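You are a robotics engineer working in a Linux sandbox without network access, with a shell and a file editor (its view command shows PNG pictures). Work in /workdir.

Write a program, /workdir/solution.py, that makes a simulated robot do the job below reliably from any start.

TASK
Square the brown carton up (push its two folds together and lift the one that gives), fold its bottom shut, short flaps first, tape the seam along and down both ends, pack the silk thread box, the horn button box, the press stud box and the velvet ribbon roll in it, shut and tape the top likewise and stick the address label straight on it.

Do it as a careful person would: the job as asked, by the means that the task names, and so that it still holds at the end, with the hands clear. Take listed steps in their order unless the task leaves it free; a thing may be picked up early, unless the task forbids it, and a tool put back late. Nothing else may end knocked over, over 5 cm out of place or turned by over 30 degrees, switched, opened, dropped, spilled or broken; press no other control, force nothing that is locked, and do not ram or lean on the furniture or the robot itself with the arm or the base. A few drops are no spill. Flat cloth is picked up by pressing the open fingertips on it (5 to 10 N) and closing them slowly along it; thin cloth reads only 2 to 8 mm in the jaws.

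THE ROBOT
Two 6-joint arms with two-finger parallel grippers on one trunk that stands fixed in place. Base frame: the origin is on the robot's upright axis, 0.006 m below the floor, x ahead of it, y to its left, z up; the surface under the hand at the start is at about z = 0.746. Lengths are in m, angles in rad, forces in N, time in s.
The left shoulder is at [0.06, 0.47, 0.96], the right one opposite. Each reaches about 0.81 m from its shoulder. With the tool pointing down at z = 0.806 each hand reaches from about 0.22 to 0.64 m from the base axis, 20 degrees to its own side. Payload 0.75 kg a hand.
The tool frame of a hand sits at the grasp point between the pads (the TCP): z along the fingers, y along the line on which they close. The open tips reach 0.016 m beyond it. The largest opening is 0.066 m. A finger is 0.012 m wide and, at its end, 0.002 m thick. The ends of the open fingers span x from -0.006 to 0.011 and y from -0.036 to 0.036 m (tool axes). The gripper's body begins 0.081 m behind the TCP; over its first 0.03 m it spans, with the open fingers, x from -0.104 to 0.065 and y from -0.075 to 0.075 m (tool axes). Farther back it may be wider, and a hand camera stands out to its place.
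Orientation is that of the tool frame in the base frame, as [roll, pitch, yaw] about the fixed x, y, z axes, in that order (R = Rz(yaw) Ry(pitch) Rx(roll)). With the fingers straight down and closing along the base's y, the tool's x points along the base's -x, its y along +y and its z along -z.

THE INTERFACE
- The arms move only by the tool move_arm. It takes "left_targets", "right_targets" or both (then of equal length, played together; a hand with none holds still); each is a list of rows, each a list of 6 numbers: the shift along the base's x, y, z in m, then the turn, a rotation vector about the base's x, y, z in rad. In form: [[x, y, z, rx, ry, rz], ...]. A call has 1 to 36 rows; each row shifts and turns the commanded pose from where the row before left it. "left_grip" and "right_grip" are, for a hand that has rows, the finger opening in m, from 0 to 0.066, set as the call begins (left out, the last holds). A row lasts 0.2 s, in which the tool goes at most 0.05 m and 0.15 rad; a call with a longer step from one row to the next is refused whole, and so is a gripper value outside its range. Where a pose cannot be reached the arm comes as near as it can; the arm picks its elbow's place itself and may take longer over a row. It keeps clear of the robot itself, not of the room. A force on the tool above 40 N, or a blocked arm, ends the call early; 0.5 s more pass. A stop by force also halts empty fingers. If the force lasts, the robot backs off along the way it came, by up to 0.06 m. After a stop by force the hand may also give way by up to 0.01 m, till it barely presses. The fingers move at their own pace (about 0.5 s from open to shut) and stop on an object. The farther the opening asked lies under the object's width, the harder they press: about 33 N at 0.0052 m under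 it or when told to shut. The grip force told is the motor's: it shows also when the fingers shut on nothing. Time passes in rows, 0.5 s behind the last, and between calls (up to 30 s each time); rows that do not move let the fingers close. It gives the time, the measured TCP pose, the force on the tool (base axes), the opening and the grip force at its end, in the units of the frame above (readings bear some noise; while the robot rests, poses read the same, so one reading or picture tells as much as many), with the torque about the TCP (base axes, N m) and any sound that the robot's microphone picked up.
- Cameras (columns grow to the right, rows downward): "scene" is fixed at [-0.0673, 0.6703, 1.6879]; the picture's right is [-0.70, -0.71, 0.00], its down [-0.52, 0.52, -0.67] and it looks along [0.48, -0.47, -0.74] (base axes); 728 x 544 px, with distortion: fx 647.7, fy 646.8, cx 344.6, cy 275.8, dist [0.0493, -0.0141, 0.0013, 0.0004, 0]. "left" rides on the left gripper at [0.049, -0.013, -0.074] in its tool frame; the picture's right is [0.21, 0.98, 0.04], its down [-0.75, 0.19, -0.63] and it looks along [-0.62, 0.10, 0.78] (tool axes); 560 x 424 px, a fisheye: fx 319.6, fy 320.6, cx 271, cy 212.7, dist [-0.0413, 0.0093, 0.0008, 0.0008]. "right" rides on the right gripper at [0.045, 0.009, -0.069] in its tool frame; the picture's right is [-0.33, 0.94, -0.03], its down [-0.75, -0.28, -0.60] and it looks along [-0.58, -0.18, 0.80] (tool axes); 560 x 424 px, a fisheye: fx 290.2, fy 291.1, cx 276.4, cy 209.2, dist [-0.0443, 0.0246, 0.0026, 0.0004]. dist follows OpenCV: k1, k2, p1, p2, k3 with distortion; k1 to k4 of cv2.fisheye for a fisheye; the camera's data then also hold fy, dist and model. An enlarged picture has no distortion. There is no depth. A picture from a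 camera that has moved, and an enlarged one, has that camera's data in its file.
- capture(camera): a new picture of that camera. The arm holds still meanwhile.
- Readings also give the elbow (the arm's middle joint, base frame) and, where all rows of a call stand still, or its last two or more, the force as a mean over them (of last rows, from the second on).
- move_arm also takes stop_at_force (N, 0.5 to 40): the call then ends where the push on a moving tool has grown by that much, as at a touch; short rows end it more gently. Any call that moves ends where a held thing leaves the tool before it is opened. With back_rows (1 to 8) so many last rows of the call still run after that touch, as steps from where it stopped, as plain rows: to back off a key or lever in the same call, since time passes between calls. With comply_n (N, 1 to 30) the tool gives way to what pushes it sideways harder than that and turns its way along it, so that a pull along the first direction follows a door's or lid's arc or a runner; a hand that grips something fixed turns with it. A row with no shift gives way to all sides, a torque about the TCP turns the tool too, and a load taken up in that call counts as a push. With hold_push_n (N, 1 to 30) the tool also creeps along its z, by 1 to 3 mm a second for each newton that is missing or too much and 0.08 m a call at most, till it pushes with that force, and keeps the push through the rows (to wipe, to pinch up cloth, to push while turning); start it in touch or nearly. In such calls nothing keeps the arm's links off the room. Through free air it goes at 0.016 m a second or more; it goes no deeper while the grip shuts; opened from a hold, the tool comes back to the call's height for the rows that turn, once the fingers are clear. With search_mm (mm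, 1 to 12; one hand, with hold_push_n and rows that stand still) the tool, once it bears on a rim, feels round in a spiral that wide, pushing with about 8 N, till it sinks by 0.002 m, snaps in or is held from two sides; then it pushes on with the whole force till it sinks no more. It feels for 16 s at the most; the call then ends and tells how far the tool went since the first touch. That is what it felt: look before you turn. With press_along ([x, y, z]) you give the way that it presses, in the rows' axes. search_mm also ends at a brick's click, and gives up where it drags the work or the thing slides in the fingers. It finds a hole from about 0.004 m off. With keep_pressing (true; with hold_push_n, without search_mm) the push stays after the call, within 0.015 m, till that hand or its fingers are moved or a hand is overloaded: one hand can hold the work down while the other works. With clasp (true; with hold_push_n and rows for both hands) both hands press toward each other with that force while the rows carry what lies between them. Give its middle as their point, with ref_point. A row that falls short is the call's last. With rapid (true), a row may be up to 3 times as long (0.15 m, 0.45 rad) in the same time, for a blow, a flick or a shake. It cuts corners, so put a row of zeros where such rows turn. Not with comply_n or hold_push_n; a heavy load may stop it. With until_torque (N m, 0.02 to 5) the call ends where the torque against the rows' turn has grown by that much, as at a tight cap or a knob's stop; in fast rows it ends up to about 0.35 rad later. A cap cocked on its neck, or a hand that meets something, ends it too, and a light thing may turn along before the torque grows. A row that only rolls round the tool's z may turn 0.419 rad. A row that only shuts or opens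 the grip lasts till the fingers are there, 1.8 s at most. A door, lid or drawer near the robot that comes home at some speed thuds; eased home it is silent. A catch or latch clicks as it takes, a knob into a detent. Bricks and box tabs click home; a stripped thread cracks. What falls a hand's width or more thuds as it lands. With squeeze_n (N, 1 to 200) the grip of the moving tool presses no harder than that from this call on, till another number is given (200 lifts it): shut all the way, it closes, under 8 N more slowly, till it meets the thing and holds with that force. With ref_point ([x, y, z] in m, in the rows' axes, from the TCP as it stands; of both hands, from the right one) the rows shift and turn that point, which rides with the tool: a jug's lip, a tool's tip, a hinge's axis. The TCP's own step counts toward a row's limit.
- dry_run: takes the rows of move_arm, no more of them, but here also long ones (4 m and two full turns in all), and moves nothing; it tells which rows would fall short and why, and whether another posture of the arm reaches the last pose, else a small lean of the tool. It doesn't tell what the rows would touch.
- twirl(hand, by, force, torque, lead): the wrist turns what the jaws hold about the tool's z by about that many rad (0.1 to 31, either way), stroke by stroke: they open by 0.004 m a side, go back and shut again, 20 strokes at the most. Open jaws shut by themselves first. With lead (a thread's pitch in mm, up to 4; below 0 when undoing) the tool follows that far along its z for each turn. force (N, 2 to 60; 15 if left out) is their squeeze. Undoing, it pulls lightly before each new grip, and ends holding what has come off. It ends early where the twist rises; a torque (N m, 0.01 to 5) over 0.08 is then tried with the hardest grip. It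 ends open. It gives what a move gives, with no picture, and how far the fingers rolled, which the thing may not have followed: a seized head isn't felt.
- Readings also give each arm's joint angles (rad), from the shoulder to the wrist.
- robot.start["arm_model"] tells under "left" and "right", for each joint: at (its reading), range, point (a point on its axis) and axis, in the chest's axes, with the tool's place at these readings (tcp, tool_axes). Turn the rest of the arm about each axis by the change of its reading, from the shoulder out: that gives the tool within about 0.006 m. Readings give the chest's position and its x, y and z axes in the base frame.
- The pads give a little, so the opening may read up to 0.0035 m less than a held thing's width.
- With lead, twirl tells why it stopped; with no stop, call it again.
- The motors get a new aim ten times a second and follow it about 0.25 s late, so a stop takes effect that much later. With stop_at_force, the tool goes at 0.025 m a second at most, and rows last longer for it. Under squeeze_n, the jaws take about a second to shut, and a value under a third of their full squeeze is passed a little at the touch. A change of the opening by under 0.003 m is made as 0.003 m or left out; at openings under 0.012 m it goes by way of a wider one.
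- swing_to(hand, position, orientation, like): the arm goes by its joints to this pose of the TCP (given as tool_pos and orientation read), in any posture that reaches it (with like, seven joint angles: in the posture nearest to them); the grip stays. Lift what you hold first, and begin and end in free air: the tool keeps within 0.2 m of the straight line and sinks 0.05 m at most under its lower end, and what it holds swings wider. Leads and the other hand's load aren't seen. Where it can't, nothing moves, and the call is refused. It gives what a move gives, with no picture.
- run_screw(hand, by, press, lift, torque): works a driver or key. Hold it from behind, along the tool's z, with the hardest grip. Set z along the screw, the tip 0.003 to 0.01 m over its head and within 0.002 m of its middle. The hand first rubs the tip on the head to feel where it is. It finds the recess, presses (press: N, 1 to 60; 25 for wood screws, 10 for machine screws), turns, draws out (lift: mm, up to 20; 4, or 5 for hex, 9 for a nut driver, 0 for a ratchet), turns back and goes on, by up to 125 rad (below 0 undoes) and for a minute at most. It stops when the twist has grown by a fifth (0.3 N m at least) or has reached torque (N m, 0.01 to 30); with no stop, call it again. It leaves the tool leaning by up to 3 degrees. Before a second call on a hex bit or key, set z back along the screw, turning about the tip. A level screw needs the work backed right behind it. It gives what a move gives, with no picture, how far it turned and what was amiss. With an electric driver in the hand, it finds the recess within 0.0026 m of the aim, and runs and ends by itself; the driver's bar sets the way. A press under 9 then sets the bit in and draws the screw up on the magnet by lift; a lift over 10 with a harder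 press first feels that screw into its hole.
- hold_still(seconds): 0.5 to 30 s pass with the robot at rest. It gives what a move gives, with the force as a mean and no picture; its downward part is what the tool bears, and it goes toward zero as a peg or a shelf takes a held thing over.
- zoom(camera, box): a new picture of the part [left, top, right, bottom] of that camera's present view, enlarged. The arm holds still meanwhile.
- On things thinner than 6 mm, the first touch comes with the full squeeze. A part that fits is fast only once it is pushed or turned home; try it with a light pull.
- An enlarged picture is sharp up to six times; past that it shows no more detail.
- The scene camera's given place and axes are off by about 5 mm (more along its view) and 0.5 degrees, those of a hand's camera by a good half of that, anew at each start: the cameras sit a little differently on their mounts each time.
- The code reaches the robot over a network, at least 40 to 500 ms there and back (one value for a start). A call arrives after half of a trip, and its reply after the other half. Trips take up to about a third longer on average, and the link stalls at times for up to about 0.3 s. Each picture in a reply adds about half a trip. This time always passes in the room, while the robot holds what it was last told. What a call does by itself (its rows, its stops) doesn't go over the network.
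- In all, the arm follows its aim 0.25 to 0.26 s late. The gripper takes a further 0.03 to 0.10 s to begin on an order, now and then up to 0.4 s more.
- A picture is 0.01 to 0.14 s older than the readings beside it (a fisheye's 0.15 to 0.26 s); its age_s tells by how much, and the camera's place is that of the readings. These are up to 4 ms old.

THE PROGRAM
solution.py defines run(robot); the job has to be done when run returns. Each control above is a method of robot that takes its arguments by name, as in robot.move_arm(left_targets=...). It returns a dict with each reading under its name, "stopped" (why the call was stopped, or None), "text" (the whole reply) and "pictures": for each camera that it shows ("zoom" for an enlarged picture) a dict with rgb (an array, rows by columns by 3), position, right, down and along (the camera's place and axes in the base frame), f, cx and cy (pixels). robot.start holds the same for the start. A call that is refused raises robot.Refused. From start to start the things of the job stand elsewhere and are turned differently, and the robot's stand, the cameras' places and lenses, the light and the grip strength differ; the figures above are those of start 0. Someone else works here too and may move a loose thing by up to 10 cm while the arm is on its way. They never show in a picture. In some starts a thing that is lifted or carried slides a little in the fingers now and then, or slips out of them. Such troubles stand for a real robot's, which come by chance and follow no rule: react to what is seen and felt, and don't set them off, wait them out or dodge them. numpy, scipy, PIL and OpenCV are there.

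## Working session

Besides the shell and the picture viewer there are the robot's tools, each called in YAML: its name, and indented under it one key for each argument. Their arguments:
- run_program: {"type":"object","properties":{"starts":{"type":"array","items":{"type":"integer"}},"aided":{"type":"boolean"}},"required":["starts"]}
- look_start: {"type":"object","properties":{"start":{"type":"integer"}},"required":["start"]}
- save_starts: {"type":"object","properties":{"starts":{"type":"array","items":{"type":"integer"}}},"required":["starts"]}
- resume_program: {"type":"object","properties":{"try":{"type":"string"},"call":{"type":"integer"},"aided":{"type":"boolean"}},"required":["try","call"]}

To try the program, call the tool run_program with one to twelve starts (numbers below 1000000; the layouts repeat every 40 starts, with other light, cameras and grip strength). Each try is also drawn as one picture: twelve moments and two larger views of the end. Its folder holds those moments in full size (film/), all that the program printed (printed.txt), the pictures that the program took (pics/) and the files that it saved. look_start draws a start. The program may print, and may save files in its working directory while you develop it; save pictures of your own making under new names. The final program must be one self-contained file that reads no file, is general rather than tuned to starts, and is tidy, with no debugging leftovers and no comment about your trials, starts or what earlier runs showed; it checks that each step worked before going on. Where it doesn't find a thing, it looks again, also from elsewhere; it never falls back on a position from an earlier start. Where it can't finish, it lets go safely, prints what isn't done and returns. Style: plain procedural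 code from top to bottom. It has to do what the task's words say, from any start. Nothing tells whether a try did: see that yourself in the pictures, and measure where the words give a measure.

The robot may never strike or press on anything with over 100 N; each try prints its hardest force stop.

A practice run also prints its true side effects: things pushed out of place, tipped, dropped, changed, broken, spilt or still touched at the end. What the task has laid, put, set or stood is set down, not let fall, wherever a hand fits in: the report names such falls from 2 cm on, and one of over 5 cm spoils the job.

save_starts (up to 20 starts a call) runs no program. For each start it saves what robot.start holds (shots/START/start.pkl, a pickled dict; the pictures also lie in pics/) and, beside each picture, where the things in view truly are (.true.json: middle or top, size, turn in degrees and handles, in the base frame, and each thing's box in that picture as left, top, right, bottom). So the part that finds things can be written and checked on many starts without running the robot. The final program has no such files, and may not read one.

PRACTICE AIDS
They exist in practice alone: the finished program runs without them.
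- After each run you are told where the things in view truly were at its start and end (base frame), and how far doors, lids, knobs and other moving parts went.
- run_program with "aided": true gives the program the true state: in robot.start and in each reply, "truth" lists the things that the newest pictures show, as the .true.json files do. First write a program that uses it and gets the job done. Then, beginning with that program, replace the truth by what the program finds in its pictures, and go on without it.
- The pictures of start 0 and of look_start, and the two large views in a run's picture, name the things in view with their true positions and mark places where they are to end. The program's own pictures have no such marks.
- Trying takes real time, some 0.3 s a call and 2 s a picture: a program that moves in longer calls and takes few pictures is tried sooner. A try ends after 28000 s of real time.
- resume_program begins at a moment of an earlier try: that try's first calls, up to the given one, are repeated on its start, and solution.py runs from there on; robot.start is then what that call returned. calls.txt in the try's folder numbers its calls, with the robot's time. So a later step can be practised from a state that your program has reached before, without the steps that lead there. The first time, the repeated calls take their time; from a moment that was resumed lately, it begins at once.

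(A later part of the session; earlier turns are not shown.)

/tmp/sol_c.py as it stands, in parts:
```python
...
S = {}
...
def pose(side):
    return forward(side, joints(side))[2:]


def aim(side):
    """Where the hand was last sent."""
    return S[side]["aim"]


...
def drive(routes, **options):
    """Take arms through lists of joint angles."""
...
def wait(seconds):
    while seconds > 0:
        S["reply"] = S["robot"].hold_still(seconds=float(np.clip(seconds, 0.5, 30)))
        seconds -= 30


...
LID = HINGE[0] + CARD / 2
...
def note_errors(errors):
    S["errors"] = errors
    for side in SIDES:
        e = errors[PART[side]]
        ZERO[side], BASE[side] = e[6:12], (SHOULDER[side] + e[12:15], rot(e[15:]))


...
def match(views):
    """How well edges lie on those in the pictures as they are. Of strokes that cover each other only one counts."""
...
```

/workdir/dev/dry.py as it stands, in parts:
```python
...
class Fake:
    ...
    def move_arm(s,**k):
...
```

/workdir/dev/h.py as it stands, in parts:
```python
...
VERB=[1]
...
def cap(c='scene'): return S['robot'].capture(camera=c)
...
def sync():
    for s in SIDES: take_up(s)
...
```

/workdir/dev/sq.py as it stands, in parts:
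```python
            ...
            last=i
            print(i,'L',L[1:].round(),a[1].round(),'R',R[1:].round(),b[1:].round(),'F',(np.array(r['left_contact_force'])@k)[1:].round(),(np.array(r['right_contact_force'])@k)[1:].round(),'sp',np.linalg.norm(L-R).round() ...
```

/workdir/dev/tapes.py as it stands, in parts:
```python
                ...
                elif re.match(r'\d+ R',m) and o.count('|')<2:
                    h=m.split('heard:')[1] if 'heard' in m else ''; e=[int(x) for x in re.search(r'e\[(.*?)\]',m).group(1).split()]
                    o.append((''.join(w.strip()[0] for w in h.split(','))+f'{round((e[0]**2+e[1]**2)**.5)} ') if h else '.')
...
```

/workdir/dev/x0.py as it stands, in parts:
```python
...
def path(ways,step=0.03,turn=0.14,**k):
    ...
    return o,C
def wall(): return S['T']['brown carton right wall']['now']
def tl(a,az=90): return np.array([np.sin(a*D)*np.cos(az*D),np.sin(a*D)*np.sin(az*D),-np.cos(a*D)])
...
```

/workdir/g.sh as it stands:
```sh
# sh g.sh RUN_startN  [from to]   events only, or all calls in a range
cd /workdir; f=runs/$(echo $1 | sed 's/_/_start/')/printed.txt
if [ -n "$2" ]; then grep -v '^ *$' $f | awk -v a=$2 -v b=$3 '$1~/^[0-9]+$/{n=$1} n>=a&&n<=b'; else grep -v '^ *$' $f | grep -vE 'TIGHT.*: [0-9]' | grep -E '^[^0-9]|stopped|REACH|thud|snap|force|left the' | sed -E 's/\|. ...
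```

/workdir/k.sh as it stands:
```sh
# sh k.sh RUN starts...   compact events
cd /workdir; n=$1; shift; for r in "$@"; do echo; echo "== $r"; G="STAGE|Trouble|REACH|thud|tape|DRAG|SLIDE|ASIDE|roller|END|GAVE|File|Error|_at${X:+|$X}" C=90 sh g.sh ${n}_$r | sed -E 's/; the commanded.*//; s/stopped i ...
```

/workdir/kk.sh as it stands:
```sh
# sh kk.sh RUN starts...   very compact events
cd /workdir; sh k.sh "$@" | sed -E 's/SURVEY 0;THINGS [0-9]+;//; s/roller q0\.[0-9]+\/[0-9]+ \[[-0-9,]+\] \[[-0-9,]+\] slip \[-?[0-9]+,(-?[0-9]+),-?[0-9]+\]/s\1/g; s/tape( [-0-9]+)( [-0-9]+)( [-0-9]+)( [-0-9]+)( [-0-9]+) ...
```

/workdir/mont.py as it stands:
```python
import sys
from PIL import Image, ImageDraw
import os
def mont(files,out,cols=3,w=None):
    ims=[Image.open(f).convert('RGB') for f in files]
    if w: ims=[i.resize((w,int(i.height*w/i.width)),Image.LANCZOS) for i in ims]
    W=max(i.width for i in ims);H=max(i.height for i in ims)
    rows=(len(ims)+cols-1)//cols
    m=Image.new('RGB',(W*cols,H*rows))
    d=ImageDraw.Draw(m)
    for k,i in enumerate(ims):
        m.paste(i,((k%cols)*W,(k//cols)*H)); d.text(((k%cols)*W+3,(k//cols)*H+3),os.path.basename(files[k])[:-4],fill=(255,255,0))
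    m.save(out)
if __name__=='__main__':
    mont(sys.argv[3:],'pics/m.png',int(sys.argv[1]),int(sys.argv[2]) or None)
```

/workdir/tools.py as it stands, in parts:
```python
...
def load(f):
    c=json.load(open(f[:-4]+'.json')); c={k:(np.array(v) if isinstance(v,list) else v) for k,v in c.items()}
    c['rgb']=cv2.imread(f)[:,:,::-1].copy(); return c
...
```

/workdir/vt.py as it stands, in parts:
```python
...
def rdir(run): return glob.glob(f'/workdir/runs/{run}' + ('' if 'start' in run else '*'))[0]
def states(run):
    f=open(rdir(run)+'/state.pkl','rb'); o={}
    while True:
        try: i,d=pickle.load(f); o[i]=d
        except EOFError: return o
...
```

```bash
cd /workdir; C=800 sh kk.sh 102 0 8 11 14 16 17 18 19
```

```text
== 0
SQUARE 117;ASIDE silk;ASIDE velve;SLIDE [-117,10,0] -4;STAND 200;BRACE 216;SEAL1 252;s-3;s-4;T - - 52 52;T 32 32 53 51;ASIDE 376;TURN 381;OPEN 409;SILK 450;HORN 495;PRESS 522;VELVET 566;SEAL2 609;s-4;s-7;T - - 51 52;T 42 48 51 55;TIDY 731;PEEL 736;_at q0.11/103 label None;LABEL 756;_at q0.58/108 label 0.2;END 778;END 778 1949;
== 8
SQUARE 119;ASIDE velve;STAND 164;BRACE 179;SEAL1 213;s-5;! the tape doesn't take;s-8;s-5;s-12;T 36 37 46 43;ASIDE 411;TURN 415;OPEN 442;SILK 479;HORN 508;PRESS 552;VELVET 595;SEAL2 646;s-4;s-11;T 33 31 47 52;TIDY 765;PEEL 769;_at q0.19/99 label None;LABEL 788;_at q0.66/162 label -0.8;END 810;END 810 1702;
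== 11
SQUARE 121;ASIDE silk;SLIDE [-64,46,0] -8;STAND 175;BRACE 189;SEAL1 223;s-2;! the tape doesn't take;s-11;s-2;! the tape doesn't take;s-2;s-3;! the tape doesn't take;! row 12 (right hand): the held thing left the tool;463;! a flap was missed;GAVE UP seal1;END 485 1040;
== 14
SQUARE 117;ASIDE silk;ASIDE velve;SLIDE [-124,46,0] 0;STAND 183;BRACE 197;SEAL1 231;s-2;s-3;T - - 44 44;T 37 35 45 44;ASIDE 352;TURN 357;OPEN 390;SILK 434;ASIDE horn;HORN 494;PRESS 535;VELVET 577;SEAL2 618;s-1;s-4;T - - 41 44;T 45 51 42 43;TIDY 741;PEEL 746;_at q0.21/108 label None;LABEL 767;_at q0.66/131 label -0.1;END 791;END 791 2055;
== 16
SURVEY 0;45;THINGS 90;SQUARE 116;ASIDE velve;STAND 162;BRACE 178;SEAL1 214;s-2;s-2;T - - 68 65;T 24 27 66 65;ASIDE 335;TURN 340;OPEN 367;SILK 407;! there is no room to take the silk thread box;HORN 482;PRESS 525;VELVET 552;SEAL2 594;s1;s-1;T - - 53 57;T 31 29 55 53;TIDY 718;PEEL 723;_at q0.23/103 label None;LABEL 744;_at q0.67/162 label -0.0;END 768;END 768 1699;
== 17
SQUARE 120;ASIDE silk;SLIDE [-49,30,0] -8;SLIDE [-2,-1,0] -3;STAND 179;4x ! there is no room to stand the carton up;GAVE UP stand;END 219 410;
== 18
SQUARE 116;STAND 146;BRACE 161;SEAL1 196;s1;s0;T - - 60 59;T 21 20 60 59;ASIDE 318;TURN 323;OPEN 349;SILK 390;HORN 420;PRESS 461;VELVET 503;SEAL2 545;s1;s0;T - - 57 57;T 28 28 56 59;TIDY 666;PEEL 671;_at q0.16/108 label None;LABEL 692;_at q0.64/162 label -0.0;END 716;END 716 1542;
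== 19
SQUARE 126;ASIDE velve;SLIDE [-33,1,0] 0;STAND 179;BRACE 194;SEAL1 230;s3;s1;T 15 15 63 59;ASIDE 348;TURN 352;OPEN 379;SILK 415;HORN 460;PRESS 504;VELVET 549;4x ! there is no room to take the velvet ribbon roll;GAVE UP velvet;END 594 1294;
```

View /workdir/runs/102_start16/film.png

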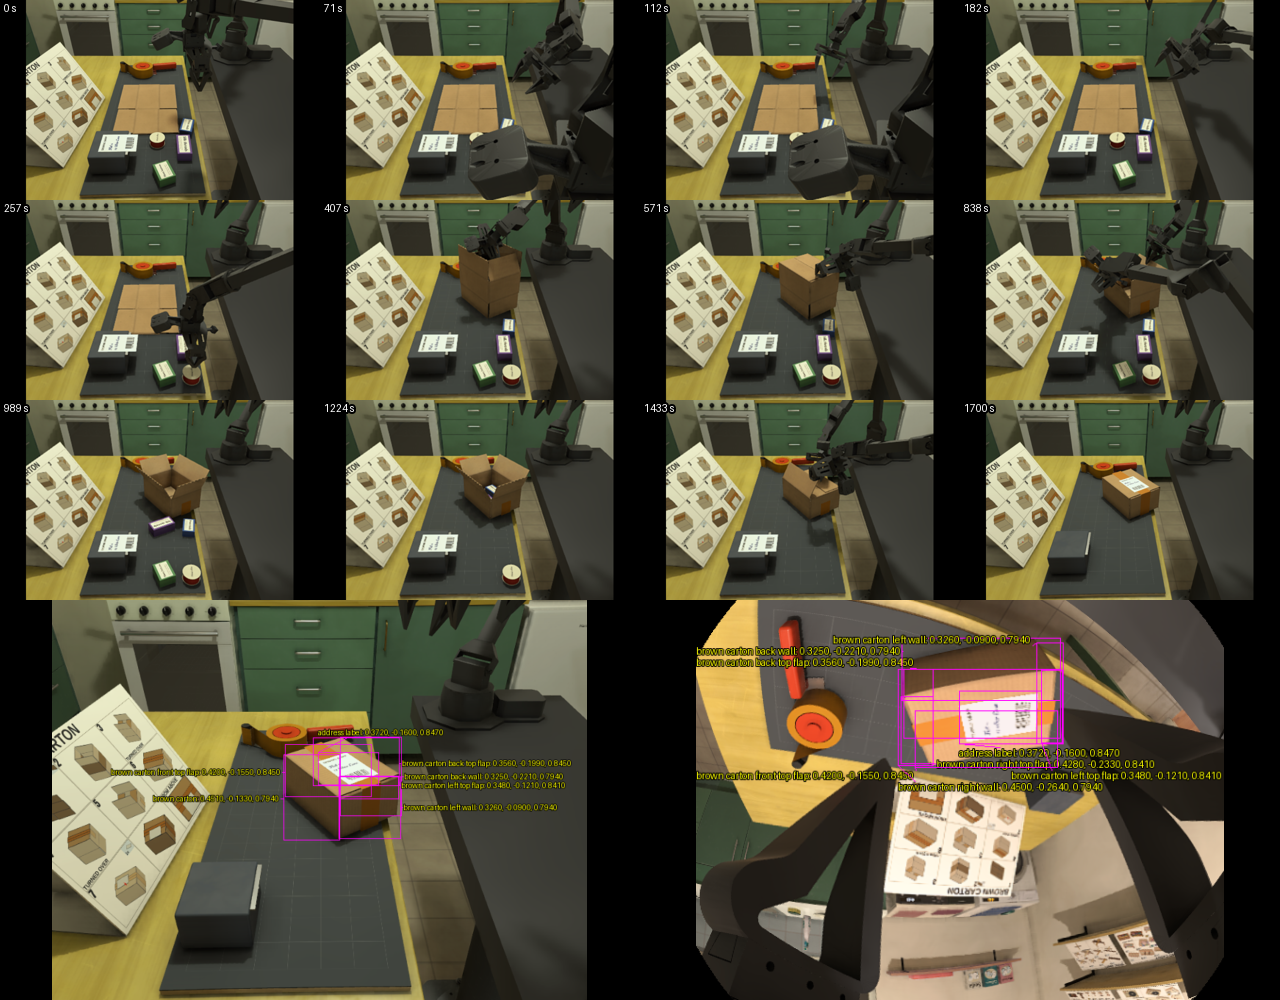

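```bash
cd /workdir && C=170 sh g.sh 102_16 1 62; grep -l swift -r runs/102_start16/pics/*.json shots/*/pics/*.json 2>/dev/null | head; ls runs/102_start16/pics | head -40 | tr '\n' ' '; python3 - <<'EOF'
import pickle
f=open('/workdir/runs/102_start16/state.pkl','rb'); seen={}
try:
    while True:
        n,d=pickle.load(f)
        for k,t in d['T'].items():
            if k not in seen and 'carton' not in k: seen[k]=1; print(n,k,t.get('centre'),t.get('size'))
except EOFError: pass
EOF
```

```text
1 L[320 146 1016] e[0 0 0] F[0 0 3] g66.0 | W2 c[482,-61,744] y-88 t0 
2 R[261 -122 1060] e[0 0 -1] F[0 0 3] g66.0 
3 L[345 165 1067] e[1 0 0] F[-6 7 -6] g66.0 
4 R[272 -248 1114] e[0 0 2] F[5 6 3] g66.0 
 board q0.78/1407 22s 
9 L[301 565 1057] e[1 1 1] F[6 2 4] g66.0 
11 R[469 -96 966] e[-3 0 2] F[-8 -13 -2] g66.0 
15 R[567 -261 875] e[0 -2 -1] F[15 4 0] g66.0 
18 R[449 -361 919] e[0 -2 -2] F[8 2 -1] g66.0 
21 R[434 -153 926] e[-1 -1 1] F[-4 -7 0] g66.0 
25 R[261 159 972] e[1 -1 0] F[-4 -8 1] g66.0 
26 R[323 162 1025] e[-1 0 -5] F[1 0 3] g66.0 
27 R[295 31 938] e[0 2 1] F[-2 -9 1] g66.0 
31 R[545 -242 931] e[-1 -1 -2] F[10 3 0] g66.0 
34 R[721 -371 1004] e[-2 -1 -1] F[0 0 1] g66.0 
35 R[721 -452 980] e[-1 1 -7] F[-4 -1 2] g66.0 
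36 R[469 -396 930] e[0 -2 -1] F[1 0 2] g66.0 
40 R[446 -116 927] e[-1 -1 1] F[-10 -11 -2] g66.0 
43 R[334 -156 882] e[-2 1 -2] F[5 5 -3] g66.0 
44 R[388 -132 941] e[-3 -1 -4] F[-1 -1 2] g66.0 
45 R[322 -243 921] e[-2 1 -2] F[4 4 -3] g66.0 heard: thud 
48 R[406 -285 955] e[-1 0 -3] F[1 2 -7] g66.0 
49 R[349 -291 897] e[1 0 0] F[1 0 2] g66.0 
50 R[300 -564 1057] e[0 0 1] F[1 0 -4] g66.0 
51 L[422 297 891] e[0 1 0] F[1 0 4] g66.0 
52 L[464 260 951] e[-2 1 -4] F[-2 -1 3] g66.0 
53 L[306 117 920] e[0 -1 0] F[1 -2 5] g66.0 
57 L[343 -26 912] e[-2 0 -1] F[-3 6 1] g66.0 
58 L[342 33 851] e[-1 -1 -1] F[0 1 2] g66.0 
59 L[324 -70 910] e[-1 -1 2] F[-3 12 -2] g66.0 
62 L[581 218 968] e[-1 3 0] F[9 -1 -4] g66.0 
000_left.json 000_left.png 000_right.json 000_right.png 000_scene.json 000_scene.png 007_left.json 007_left.png 008_right.json 008_right.png 009_zoom.json 009_zoom.png 016_right.json 016_right.png 017_zoom.json 017_zoom.png 021_right.json 021_right.png 025_right.json 025_right.png 029_right.json 029_right.png 030_zoom.json 030_zoom.png 037_right.json 037_right.png 043_right.json 043_right.png 050_right.json 050_right.png 051_zoom.json 051_zoom.png 055_right.json 055_right.png 061_right.json 061_right.png 072_left.json 072_left.png 073_zoom.json 073_zoom.png 0 silk thread box [0.341, 0.125, 0.759] [0.091, 0.048, 0.034]
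0 horn button box [0.408, 0.234, 0.758] [0.064, 0.051, 0.032]
0 press stud box [0.323, 0.015, 0.756] [0.075, 0.045, 0.028]
0 velvet ribbon roll [0.433, 0.089, 0.756] [0.054, 0.054, 0.029]
0 address label [0.55, 0.166, 0.817] [0.076, 0.114, 0.0]
0 label feeder [0.576, 0.167, 0.779] [0.12, 0.118, 0.075]
0 black project board [0.479, -0.136, 0.736] [0.86, 0.36, 0.012]
15 red tape gun [0.498, -0.457, 0.771] [0.307, 0.125, 0.058]
```

```bash
cd /workdir && P=runs/102_start16/pics; python3 mont.py 3 520 $P/000_scene.png $P/000_right.png $P/000_left.png $P/007_left.png $P/008_right.png $P/037_right.png
```

```text
(no output)
```

View /workdir/pics/m.png

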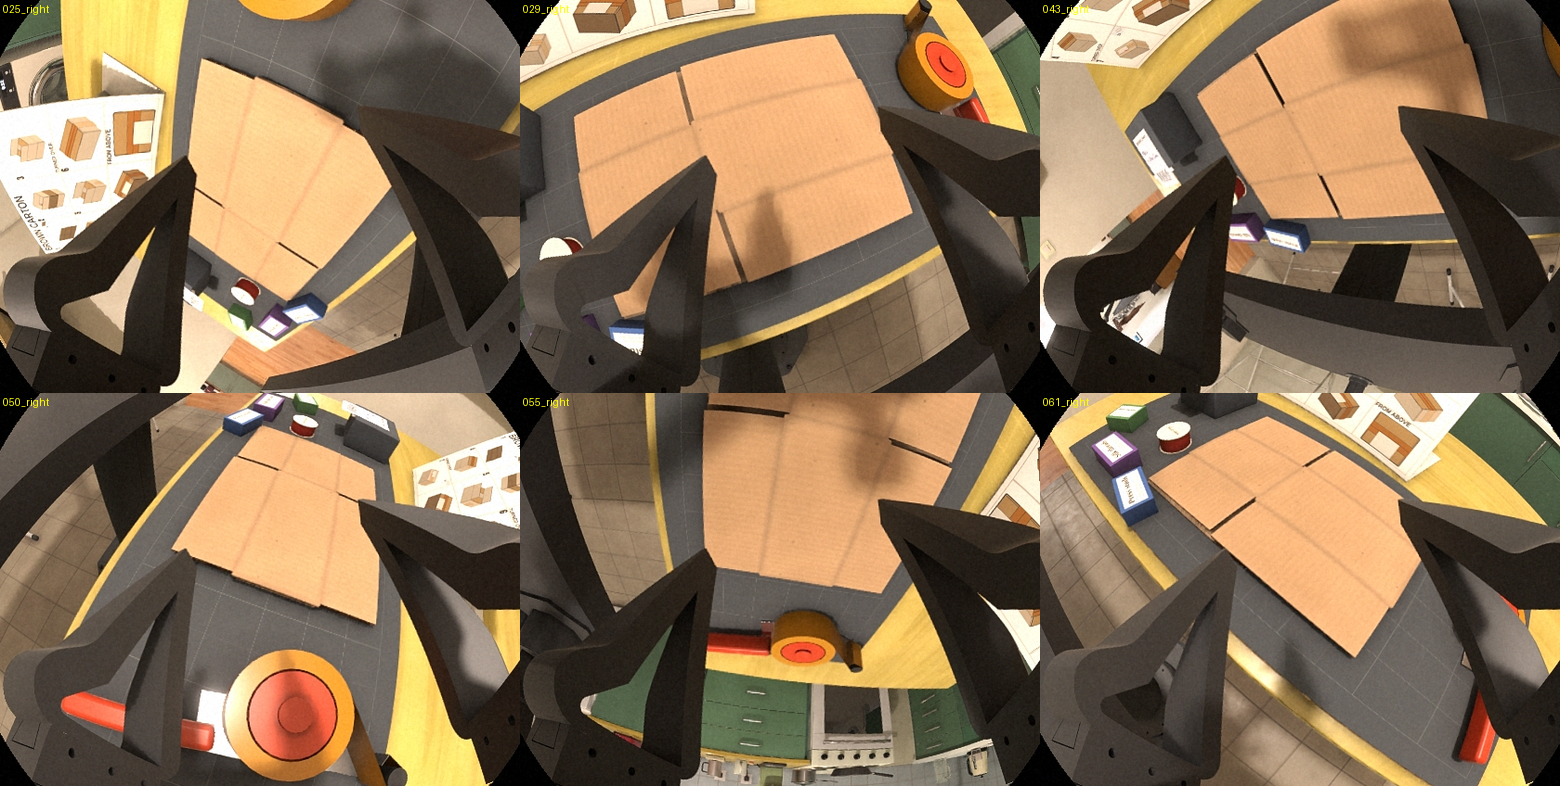

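```bash
cd /workdir && P=runs/102_start16/pics; sed -n 33,47p runs/102_start16/calls.txt | cut -c1-110; python3 mont.py 3 520 $P/025_right.png $P/029_right.png $P/043_right.png $P/050_right.png $P/055_right.png $P/061_right.png; grep -rl swift runs/*/printed.txt runs/102_start16/* 2>/dev/null | head -3; ls runs/102_start16 | grep -v '^v[0-9]'
```

```text
33 87.4 s capture
34 91.6 s move_arm
35 92.8 s swing_to
36 99.7 s move_arm
37 100.8 s hold_still
38 100.9 s capture
39 101.0 s zoom
40 105.8 s move_arm
41 106.9 s hold_still
42 107.0 s capture
43 111.8 s move_arm
44 113.1 s swing_to
45 115.3 s move_arm
46 116.4 s hold_still
47 116.5 s capture
calls.txt
film
film.png
pics
printed.txt
solution.py
state.pkl
```

View /workdir/pics/m.png

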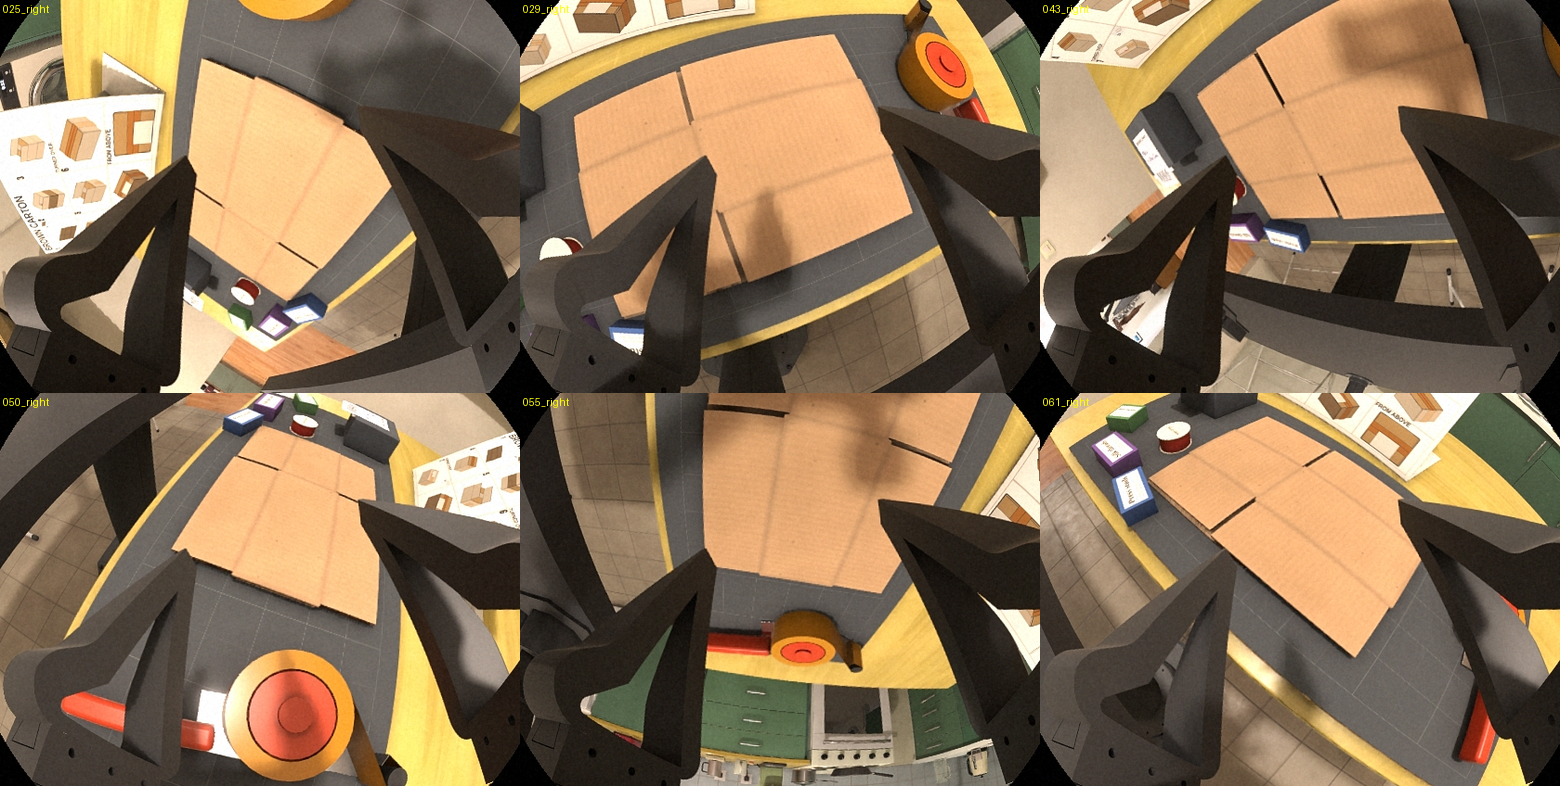

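```bash
cd /workdir && cat > solution.py <<'EOF'
def run(robot):
    for _ in range(40):
        r = robot.hold_still(seconds=10)
        if r.get("heard"):
            print(r["time"], r["heard"])
EOF
```

```text
(no output)
```

run_program:
  starts: [16]
  aided: true

```text
start 16: the program ran to its end; ended at 425 s after 40 calls; force stops 0; side effects: none; picture: runs/103_start16/film.png
truly, at the start (base frame, m): brown carton middle [0.482, -0.061, 0.744], turned -88.0 degrees; silk thread box middle [0.341, 0.125, 0.759], turned 92.0 degrees; brown carton inside top [0.438, -0.063, 0.82], turned -88.0 degrees; horn button box middle [0.408, 0.234, 0.758], turned -67.0 degrees; press stud box middle [0.323, 0.015, 0.756], turned 76.0 degrees; velvet ribbon roll middle [0.433, 0.089, 0.756], turned -91.0 degrees; address label middle [0.55, 0.166, 0.817], turned -88.0 degrees; brown carton left bottom flap middle [0.396, -0.034, 0.75], turned to 0.0 degrees (shut 90.0, open 0.0); brown carton front bottom flap middle [0.393, -0.064, 0.744], turned to 0.0 degrees (shut 90.0, open 0.0); label feeder middle [0.576, 0.167, 0.779], turned -88.0 degrees; brown carton back bottom flap middle [0.398, -0.214, 0.753], turned to 0.0 degrees (shut 90.0, open 0.0); brown carton left wall middle [0.481, -0.031, 0.75], turned to 2.0 degrees (shut 90.0, open 0.0); brown carton back wall middle [0.487, -0.211, 0.753], turned to 178.0 degrees (shut 90.0, open 0.0); black project board middle [0.479, -0.136, 0.736], turned -88.0 degrees; brown carton left top flap middle [0.566, -0.028, 0.75], turned to 0.0 degrees (shut 90.0, open 0.0); brown carton front top flap middle [0.571, -0.058, 0.744], turned to 0.0 degrees (shut 90.0, open 0.0)
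truly, at the end (base frame, m): brown carton middle [0.482, -0.061, 0.744], turned -88.0 degrees; silk thread box middle [0.341, 0.125, 0.759], turned 92.0 degrees; brown carton inside top [0.438, -0.063, 0.82], turned -88.0 degrees; horn button box middle [0.408, 0.234, 0.758], turned -67.0 degrees; press stud box middle [0.323, 0.015, 0.756], turned 76.0 degrees; velvet ribbon roll middle [0.433, 0.089, 0.756], turned -91.0 degrees; address label middle [0.55, 0.166, 0.817], turned -88.0 degrees; brown carton left bottom flap middle [0.396, -0.034, 0.75], turned to 0.0 degrees (shut 90.0, open 0.0); brown carton front bottom flap middle [0.393, -0.064, 0.744], turned to 0.0 degrees (shut 90.0, open 0.0); label feeder middle [0.576, 0.167, 0.779], turned -88.0 degrees; brown carton back bottom flap middle [0.398, -0.214, 0.753], turned to 0.0 degrees (shut 90.0, open 0.0); brown carton left wall middle [0.481, -0.031, 0.75], turned to 2.0 degrees (shut 90.0, open 0.0); brown carton back wall middle [0.487, -0.211, 0.753], turned to 178.0 degrees (shut 90.0, open 0.0); black project board middle [0.479, -0.136, 0.736], turned -88.0 degrees; brown carton left top flap middle [0.566, -0.028, 0.75], turned to 0.0 degrees (shut 90.0, open 0.0); brown carton front top flap middle [0.571, -0.058, 0.744], turned to 0.0 degrees (shut 90.0, open 0.0)
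truly, parts that move: brown carton left bottom flap turns from 90 (shut) to 0 (open) degrees: 0 at the start, 0 to 0 on the way, 0 at the end; brown carton front bottom flap turns from 90 (shut) to 0 (open) degrees: 0 at the start, 0 to 0 on the way, 0 at the end; brown carton back bottom flap turns from 90 (shut) to 0 (open) degrees: 0 at the start, 0 to 0 on the way, 0 at the end; brown carton left wall turns from 90 (shut) to 0 (open) degrees: 2 at the start, 2 to 2 on the way, 2 at the end; brown carton back wall turns from 90 (shut) to 0 (open) degrees: 178 at the start, 178 to 178 on the way, 178 at the end; brown carton left top flap turns from 90 (shut) to 0 (open) degrees: 0 at the start, 0 to 0 on the way, 0 at the end; brown carton front top flap turns from 90 (shut) to 0 (open) degrees: 0 at the start, 0 to 0 on the way, 0 at the end
```

```bash
cd /workdir && cat runs/103_start16/printed.txt | head -5; cat > /tmp/t1.py <<'EOF'
exec(open('/workdir/vt.py').read())
st=states('102_start16')
for n in (0,1,2,3,4,9,11,15,18,21,25,26,27,31,34,35,36,40,43,44,45,48):
    r=st[n]['reply']; print(n,round(r['time']),r['right_elbow'],np.round(r['right_joint angles'],2),r['left_elbow'] if n<10 else '')
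print(st[45]['reply']['text'][-300:])
EOF
python3 /tmp/t1.py; cat > dev/t.py <<'EOF'
def main(robot):
    note_errors(np.zeros(42)); sync()
    for side,q0s in (('right',(0,-1.2,-2.4)),('left',(0.3,1.4,2.6))):
        for q0 in q0s:
            q=np.array([q0,-0.5,1.2,0,0.75,0]); a=S[side]['q']
            drive({side:list(np.linspace(a,q,25)[1:])}); cap(side)
EOF
(echo "RESUME=[]; DRY=False"; cat src/*.py dev/h.py dev/aid.py dev/t.py) > solution.py
```

```text
0 0 [0.1131, -0.3779, 1.2473] [1.04 0.16 0.   1.31 0.   1.68 1.04] [0.1359, 0.3769, 1.241]
1 1 [0.1139, -0.3779, 1.247] [1.04 0.16 0.   1.31 0.   1.68 1.04] [0.1361, 0.376, 1.2411]
2 2 [0.1139, -0.3779, 1.247] [1.04 0.16 0.   1.31 0.   1.68 1.04] [0.1361, 0.376, 1.2411]
3 5 [0.1139, -0.3779, 1.247] [1.04 0.16 0.   1.31 0.   1.68 1.04] [0.1439, 0.3791, 1.24]
4 6 [0.07, -0.46, 1.266] [ 0.8  -0.15  0.    1.51  0.    1.78  0.81] [0.1439, 0.3791, 1.24]
9 34 [0.069, -0.46, 1.266] [ 0.8  -0.15  0.    1.51  0.    1.78  0.81] [0.0221, 0.4562, 1.263]
11 43 [0.2019, -0.234, 1.0932] [ 1.03  0.92  0.    0.58 -0.84  1.82 -2.28] 
15 49 [0.313, -0.4079, 1.1199] [ 0.24  0.83  0.    0.92  0.38  1.5  -2.02] 
18 54 [0.1019, -0.457, 1.263] [ 0.3  -0.05  0.    2.17 -0.06  0.52 -1.9 ] 
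21 58 [0.1529, -0.3092, 1.2029] [ 1.04  0.46  0.    1.58 -0.94  1.23 -1.78] 
25 65 [0.1269, -0.2829, 1.1921] [ 1.23  0.51  0.    1.45  0.72  0.2  -0.87] 
26 66 [0.127, -0.2808, 1.1911] [ 1.23  0.52  0.    1.44  0.73 -0.19 -0.88] 
27 71 [0.095, -0.262, 1.1813] [ 1.4   0.56  0.    1.31  2.3  -1.19  0.04] 
31 86 [0.23, -0.417, 1.209] [ 0.3   0.43  0.    1.45 -2.73 -0.99  0.26] 
34 92 [0.253, -0.4499, 1.1969] [ 0.1   0.49  0.    1.49 -1.39 -0.2   0.26] 
35 93 [0.2548, -0.4502, 1.195] [ 0.1   0.5   0.    1.49 -1.38  0.19  0.27] 
36 100 [0.274, -0.524, 1.1709] [-0.25  0.61  0.    1.54  0.93  1.73  0.3 ] 
40 106 [0.24, -0.2891, 1.129] [ 0.79  0.79  0.    0.76 -0.14  1.74  1.83] 
43 112 [0.1069, -0.418, 1.2582] [0.84 0.04 0.   2.28 0.2  0.21 2.27] 
44 113 [0.107, -0.4189, 1.2581] [ 0.83  0.03  0.    2.29  0.23 -0.19  2.23] 
45 115 [0.056, -0.475, 1.266] [ 0.85 -0.22  0.    2.79  0.35 -0.57  2.37] 
48 119 [0.0472, -0.4778, 1.265] [ 0.52 -0.25  0.    2.55  0.19 -0.19  1.68] 
asp_force: 0.0
right_joint angles: [0.853, -0.218, 0.0, 2.794, 0.349, -0.571, 2.374]
right_elbow: [0.056, -0.475, 1.266]
right joints allow a turn about the tool's z of: [0.698, -5.411]
chest position: [-0.0, 0.0001, 0.9598]
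chest axes: [[1.0, 0.0, 0.0], [0.0, 1.0, 0.0], [0.0, 0.0, 1.0]]
heard: thud
```

```bash
cd /workdir && cat > dev/t.py <<'EOF'
def main(robot):
    note_errors(np.zeros(42)); sync(); VERB[0]=0
    def around():
        for side,q0s in (('right',(0,-1.2)),('left',(0.3,1.4))):
            for q0 in q0s:
                q=np.array([q0,-0.5,1.2,0,0.75,0]); a=S[side]['q']
                drive({side:list(np.linspace(a,q,25)[1:])}); wait(0.5); cap(side)
    around()
    for i in range(30):
        r=robot.move_arm(right_targets=[[0,0,0.001,0,0,0]]*18+[[0,0,-0.001,0,0,0]]*18); S['reply']=r
        if r.get('heard'): print(r['time'],r['heard'])
    around()
EOF
(echo "RESUME=[]; DRY=False"; cat src/*.py dev/h.py dev/aid.py dev/t.py) > solution.py
```

```text
(no output)
```

run_program:
  starts: [16]
  aided: true

```text
start 16: the program ran to its end; ended at 290 s after 56 calls; force stops 0; side effects: swift arm a on the floor; swift arm b on the floor; picture: runs/104_start16/film.png
truly, at the start (base frame, m): brown carton middle [0.482, -0.061, 0.744], turned -88.0 degrees; silk thread box middle [0.341, 0.125, 0.759], turned 92.0 degrees; brown carton inside top [0.438, -0.063, 0.82], turned -88.0 degrees; horn button box middle [0.408, 0.234, 0.758], turned -67.0 degrees; press stud box middle [0.323, 0.015, 0.756], turned 76.0 degrees; velvet ribbon roll middle [0.433, 0.089, 0.756], turned -91.0 degrees; address label middle [0.55, 0.166, 0.817], turned -88.0 degrees; brown carton left bottom flap middle [0.396, -0.034, 0.75], turned to 0.0 degrees (shut 90.0, open 0.0); brown carton front bottom flap middle [0.393, -0.064, 0.744], turned to 0.0 degrees (shut 90.0, open 0.0); label feeder middle [0.576, 0.167, 0.779], turned -88.0 degrees;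 brown carton back bottom flap middle [0.398, -0.214, 0.753], turned to 0.0 degrees (shut 90.0, open 0.0); brown carton left wall middle [0.481, -0.031, 0.75], turned to 2.0 degrees (shut 90.0, open 0.0); brown carton back wall middle [0.487, -0.211, 0.753], turned to 178.0 degrees (shut 90.0, open 0.0); black project board middle [0.479, -0.136, 0.736], turned -88.0 degrees; brown carton left top flap middle [0.566, -0.028, 0.75], turned to 0.0 degrees (shut 90.0, open 0.0); brown carton front top flap middle [0.571, -0.058, 0.744], turned to 0.0 degrees (shut 90.0, open 0.0)
truly, at the end (base frame, m): brown carton middle [0.482, -0.061, 0.744], turned -88.0 degrees; silk thread box middle [0.341, 0.125, 0.759], turned 92.0 degrees; brown carton inside top [0.438, -0.063, 0.82], turned -88.0 degrees; horn button box middle [0.408, 0.234, 0.758], turned -67.0 degrees; press stud box middle [0.323, 0.015, 0.756], turned 76.0 degrees; velvet ribbon roll middle [0.433, 0.089, 0.756], turned -91.0 degrees; address label middle [0.55, 0.166, 0.817], turned -88.0 degrees
truly, parts that move: brown carton left bottom flap turns from 90 (shut) to 0 (open) degrees: 0 at the start, 0 to 0 on the way, 0 at the end; brown carton front bottom flap turns from 90 (shut) to 0 (open) degrees: 0 at the start, 0 to 0 on the way, 0 at the end; brown carton back bottom flap turns from 90 (shut) to 0 (open) degrees: 0 at the start, 0 to 0 on the way, 0 at the end; brown carton left wall turns from 90 (shut) to 0 (open) degrees: 2 at the start, 2 to 2 on the way, 2 at the end; brown carton back wall turns from 90 (shut) to 0 (open) degrees: 178 at the start, 178 to 178 on the way, 178 at the end; brown carton left top flap turns from 90 (shut) to 0 (open) degrees: 0 at the start, 0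 to 0 on the way, 0 at the end; brown carton front top flap turns from 90 (shut) to 0 (open) degrees: 0 at the start, 0 to 0 on the way, 0 at the end
```

```bash
cd /workdir && grep -v '^ *$' runs/104_start16/printed.txt; python3 - <<'EOF'
import pickle
f=open('/workdir/runs/104_start16/state.pkl','rb')
try:
    while True:
        n,d=pickle.load(f)
        if d['reply'].get('heard'): print(n,d['reply']['time'],d['reply']['heard'],d['reply']['left_tool_pos'],d['reply']['right_tool_pos'])
except EOFError: pass
EOF
P=runs/104_start16/pics; python3 mont.py 4 400 $(ls $P/*.png | grep -v 000_)
```

```text
1 L[ 320 146 1016] e[0 0 0] 0d F[0 0 4] g66.0   | W2 c[482,-61,744] y-88 t0 
END 56 290
12 27.5 thud, thud [0.1088, 0.7562, 1.5124] [0.1677, -0.7484, 1.5079]
```

View /workdir/pics/m.png

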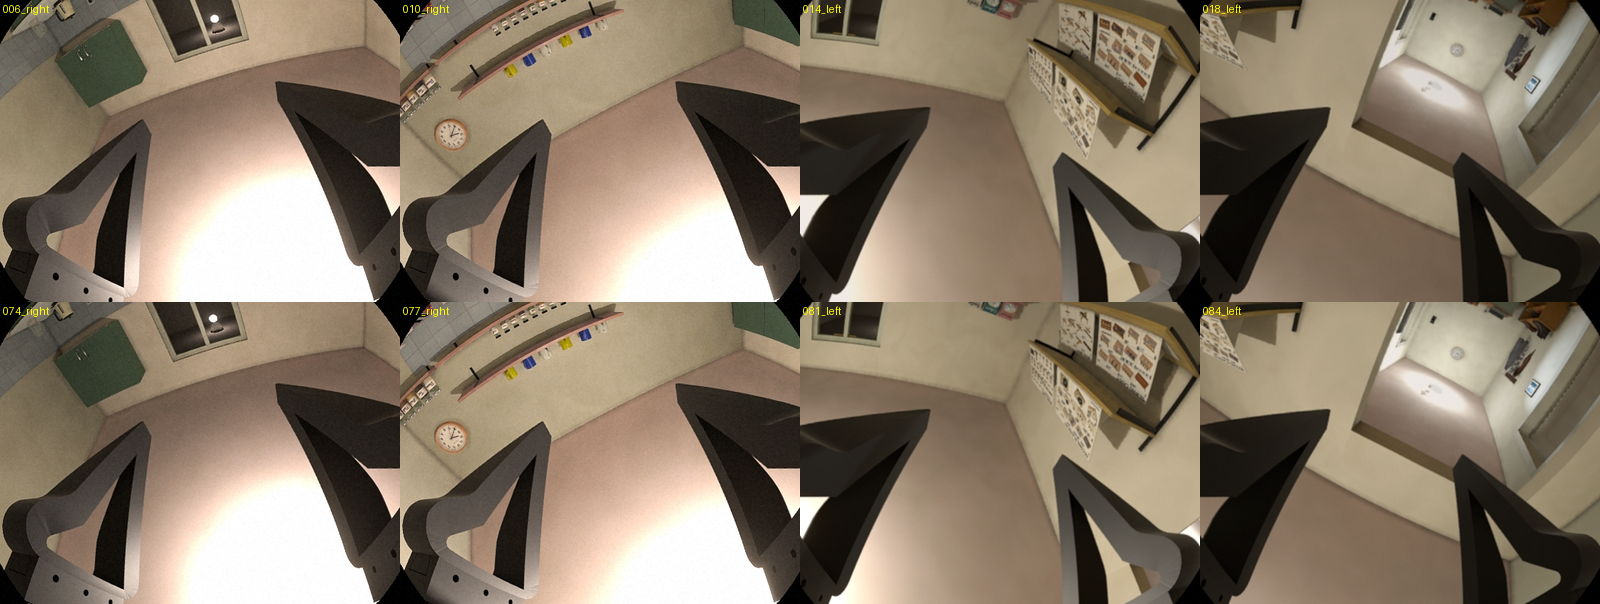

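```bash
cd /workdir && cat dev/wall.py; python3 dev/wall.py 102_0 102_8 102_11 102_14 102_16 102_18 102_19 2>&1 | cut -c1-260 | head -40
```

```text
exec(open('/workdir/vt.py').read())
import re
for run in sys.argv[1:]:
    run=run.replace('_','_start'); st=states(run); o=[]; on=False
    for l in open(rdir(run)+'/printed.txt'):
        if 'roller q' in l: on=True; o=[]
        if on and re.match(r'\d+ R',l):
            n=int(l.split()[0]); S.update(st[n]); note_errors(S['errors']); c,k=S['carton']
            r,a=[((p+m@S['roller'][0]-c)@k-Z*LID)*1000 for p,m in (pose('right'),aim('right'))]
            if r[1]<-90 and r[2]<0 and abs(r[0])<30: o.append(f'{a[1]:.0f}:{r[1]:.0f},{r[2]:.0f}')
            if 'rip' in l: print(run[:3],run[9:],n,'RIP',*o[-3:]); on=False
        if on and "doesn't take" in l: print(run[:3],run[9:],n,'NO ',*o[-10::2]); on=False
102 0 328 RIP -112:-121,-44 -108:-121,-43 -104:-118,-43
102 0 685 RIP -108:-119,-50 -104:-119,-48 -100:-117,-49
102 8 294 NO  -134:-134,-45 -108:-118,-44 -100:-113,-43 -92:-108,-43 -84:-101,-42
102 8 364 RIP -104:-117,-44 -100:-115,-44 -96:-113,-43
102 8 722 RIP -100:-113,-49 -96:-110,-49 -92:-109,-49
102 11 307 NO  -134:-134,-42 -108:-113,-41 -100:-110,-42 -92:-107,-40 -84:-102,-41
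102 11 383 NO  -134:-132,-44 -108:-117,-43 -100:-112,-43 -92:-109,-43 -84:-104,-42
102 11 459 NO  -134:-134,-45 -108:-113,-42 -100:-110,-42 -92:-106,-41 -84:-102,-40
102 14 305 RIP -108:-120,-43 -104:-117,-42 -100:-114,-43
102 14 693 RIP -108:-119,-49 -104:-118,-50 -100:-115,-49
102 16 288 RIP -108:-120,-42 -104:-118,-43 -100:-116,-41
102 16 670 RIP -108:-118,-53 -104:-117,-53 -100:-116,-52
102 18 271 RIP -108:-120,-43 -104:-118,-44 -100:-116,-42
102 18 619 RIP -108:-118,-48 -104:-116,-48 -100:-114,-48
102 19 305 RIP -108:-118,-44 -104:-118,-43 -100:-117,-43
```

```bash
cd /workdir && cat > dev/wall.py <<'EOF'
exec(open('/workdir/vt.py').read())
import re
for run in sorted(sum((glob.glob('/workdir/runs/'+a.replace('_','_start')) for a in sys.argv[1:]),[])):
    run=os.path.basename(run); st=states(run); on=False
    for l in open(rdir(run)+'/printed.txt'):
        if 'roller q' in l: on=True; o=[]; sw=re.search(r'slip \[(.*?)\]',l); sw=sw and sw[1]; err=re.findall(r'\[(.*?)\]',l)[1:2]
        if on and re.match(r'\d+ R',l):
            n=int(l.split()[0]); S.update(st[n]); note_errors(S['errors']); c,k=S['carton']
            r,a=[((p+m@S['roller'][0]-c)@k-Z*LID)*1000 for p,m in (pose('right'),aim('right'))]
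            if r[1]<-90 and r[2]<0 and abs(r[0])<30:
                T=S['T']; g=T['red tape gun']; o.append((a[1],r,(np.array(T['brown carton right wall']['centre'])-c)@k*1000,(np.array(g['centre'])-c)@k*1000,T['brown carton right wall']['tilt'],S['reply']['right_grasp_force'],np.array(S['reply']['right_contact_force'])@k))
        if on and o and ('rip' in l or "doesn't take" in l):
            a,r,w,g,t,f,F=o[-1]; on=False
            print(run[:3],run[9:].rjust(2),'s2' if S['packed'] else 's1','RIP' if 'rip' in l else 'NO ',f'grip{f:.0f} sw{sw} aim{a:.0f} r{np.round(r).astype(int)} wall{o[0][2][1]:.0f}>{w[1]:.0f} gun{o[0][3][1]:.0f}>{g[1]:.0f} F{F[1]:.0f}'.replace('  ',' '))
EOF
python3 dev/wall.py '100_*' '101_*' '102_*'
```

```text
Traceback (most recent call last):
  File "/workdir/dev/wall.py", line 11, in <module>
    T=S['T']; g=T['red tape gun']; o.append((a[1],r,(np.array(T['brown carton right wall']['centre'])-c)@k*1000,(np.array(g['centre'])-c)@k*1000,T['brown carton right wall']['tilt'],S['reply']['right_grasp_force'],np.array(S['reply']['right_contact_force'])@k))
                                                                                                                                                 ~~~~~~~~~~~~~~~~~~~~~~~~~~~~^^^^^^^^
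KeyError: 'tilt'
```

```bash
cd /workdir && sed -i "s/T\['brown carton right wall'\]\['tilt'\]/0/" dev/wall.py; python3 dev/wall.py '100_*' '101_*' '102_*' | sort -k3,4 -k5,5 | sed -E 's/\[ */[/; s/ +/ /g'
```

```text
101 15 s1 NO grip20 sw-1,-5,-1 aim-80 r[-4 -99 -45] wall-109>-105 gun-187>-146 F-10
101 8 s1 NO grip22 sw0,-6,-1 aim-80 r[-3 -99 -50] wall-112>-109 gun-190>-152 F-9
102 8 s1 NO grip22 sw0,-5,-1 aim-80 r[-2 -98 -42] wall-110>-105 gun-188>-150 F-9
101 8 s1 NO grip23 sw0,-5,-1 aim-80 r[-4 -98 -47] wall-111>-107 gun-191>-152 F-9
101 14 s1 NO grip31 sw0,-1,0 aim-80 r[-2 -100 -47] wall-105>-102 gun-180>-144 F-8
101 14 s1 NO grip31 sw0,-4,0 aim-80 r[-2 -100 -48] wall-104>-101 gun-181>-143 F-10
101 14 s1 NO grip31 sw0,0,0 aim-80 r[-3 -101 -47] wall-104>-101 gun-182>-145 F-9
101 0 s1 NO grip32 sw0,-1,-1 aim-80 r[-5 -102 -46] wall-106>-100 gun-179>-145 F-10
101 14 s1 NO grip32 sw0,-2,-1 aim-80 r[-3 -99 -49] wall-105>-98 gun-181>-144 F-9
101 0 s1 NO grip33 sw-1,-2,0 aim-80 r[-5 -102 -47] wall-105>-102 gun-181>-146 F-11
101 0 s1 NO grip33 sw0,0,0 aim-80 r[-4 -101 -48] wall-106>-100 gun-184>-145 F-10
101 11 s1 NO grip33 sw-1,-7,0 aim-80 r[-2 -99 -48] wall-107>-98 gun-185>-147 F-11
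102 11 s1 NO grip33 sw-1,-2,0 aim-80 r[-4 -99 -42] wall-104>-95 gun-186>-145 F-10
102 11 s1 NO grip33 sw-1,-3,0 aim-80 r[-2 -99 -40] wall-105>-95 gun-185>-146 F-9
102 11 s1 NO grip33 sw0,-2,-1 aim-80 r[-4 -101 -42] wall-107>-99 gun-188>-147 F-10
101 0 s1 NO grip34 sw0,-8,0 aim-80 r[-3 -101 -47] wall-106>-97 gun-183>-146 F-10
101 15 s1 RIP grip20 sw-1,-5,-1 aim-92 r[-3 -107 -47] wall-108>-108 gun-187>-156 F-8
100 6 s1 RIP grip22 sw-1,-4,0 aim-88 r[-2 -105 -35] wall-105>-105 gun-184>-149 F-8
101 8 s1 RIP grip22 sw0,-5,0 aim-96 r[-1 -111 -47] wall-112>-112 gun-189>-163 F-9
102 8 s1 RIP grip22 sw0,-5,-1 aim-96 r[-2 -113 -43] wall-112>-111 gun-189>-164 F-10
100 1 s1 RIP grip24 sw1,-5,0 aim-96 r[-1 -113 -35] wall-109>-109 gun-187>-161 F-10
100 2 s1 RIP grip24 sw0,-4,-1 aim-100 r[-2 -115 -38] wall-107>-107 gun-188>-162 F-8
100 7 s1 RIP grip26 sw0,-4,0 aim-100 r[-3 -115 -37] wall-106>-106 gun-184>-160 F-8
100 4 s1 RIP grip27 sw0,-2,0 aim-96 r[-5 -113 -36] wall-108>-108 gun-185>-158 F-8
101 10 s1 RIP grip30 sw0,-1,0 aim-96 r[-3 -113 -48] wall-105>-105 gun-183>-156 F-10
100 3 s1 RIP grip31 sw0,-4,-1 aim-92 r[-1 -109 -37] wall-108>-108 gun-187>-158 F-6
102 14 s1 RIP grip31 sw0,-2,-1 aim-100 r[-2 -114 -43] wall-105>-105 gun-181>-158 F-8
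101 5 s1 RIP grip32 sw-1,1,0 aim-96 r[-2 -112 -48] wall-107>-105 gun-185>-157 F-9
102 16 s1 RIP grip32 sw0,-2,-1 aim-100 r[-3 -116 -41] wall-106>-106 gun-182>-159 F-8
102 19 s1 RIP grip32 sw-1,3,0 aim-100 r[-3 -117 -43] wall-107>-107 gun-184>-161 F-9
101 9 s1 RIP grip33 sw0,-5,-1 aim-100 r[-2 -114 -48] wall-110>-110 gun-189>-164 F-9
101 9 s1 RIP grip33 sw0,-5,0 aim-92 r[-3 -111 -46] wall-108>-107 gun-188>-160 F-8
102 0 s1 RIP grip33 sw0,-3,-1 aim-104 r[-3 -118 -43] wall-107>-104 gun-183>-164 F-9
102 18 s1 RIP grip33 sw0,1,-1 aim-100 r[-3 -116 -42] wall-112>-112 gun-192>-168 F-8
101 15 s2 RIP grip20 sw0,-7,0 aim-92 r[-3 -105 -48] wall-107>-107 gun-185>-156 F-8
100 6 s2 RIP grip22 sw-1,-5,0 aim-88 r[-1 -105 -35] wall-105>-105 gun-183>-150 F-8
102 8 s2 RIP grip22 sw0,-4,-1 aim-92 r[-2 -109 -49] wall-110>-110 gun-189>-160 F-9
100 1 s2 RIP grip24 sw0,-4,0 aim-100 r[-3 -113 -35] wall-108>-108 gun-185>-163 F-9
100 2 s2 RIP grip24 sw0,-3,-1 aim-100 r[-2 -114 -38] wall-107>-107 gun-185>-162 F-7
100 7 s2 RIP grip26 sw0,-4,-1 aim-100 r[-3 -114 -37] wall-106>-106 gun-184>-160 F-8
100 7 s2 RIP grip26 sw0,-4,0 aim-100 r[-3 -114 -38] wall-105>-105 gun-185>-159 F-8
100 7 s2 RIP grip26 sw1,-3,0 aim-100 r[-3 -114 -38] wall-105>-105 gun-181>-159 F-9
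101 10 s2 RIP grip30 sw-1,-2,0 aim-96 r[-4 -112 -51] wall-106>-106 gun-184>-157 F-8
100 3 s2 RIP grip31 sw0,-4,-1 aim-96 r[-1 -113 -36] wall-110>-110 gun-189>-162 F-6
102 14 s2 RIP grip32 sw0,-1,-1 aim-100 r[-1 -115 -49] wall-104>-104 gun-181>-159 F-7
102 16 s2 RIP grip32 sw0,1,0 aim-100 r[-4 -116 -52] wall-106>-106 gun-184>-162 F-8
101 5 s2 RIP grip33 sw0,1,0 aim-100 r[-1 -116 -49] wall-108>-108 gun-187>-162 F-7
102 0 s2 RIP grip33 sw0,-4,-1 aim-100 r[0 -117 -49] wall-107>-107 gun-182>-163 F-8
102 18 s2 RIP grip33 sw0,1,-1 aim-100 r[-4 -114 -48] wall-112>-112 gun-193>-167 F-9
101 9 s2 RIP grip34 sw0,-5,-1 aim-100 r[-2 -117 -46] wall-110>-110 gun-187>-166 F-7
```

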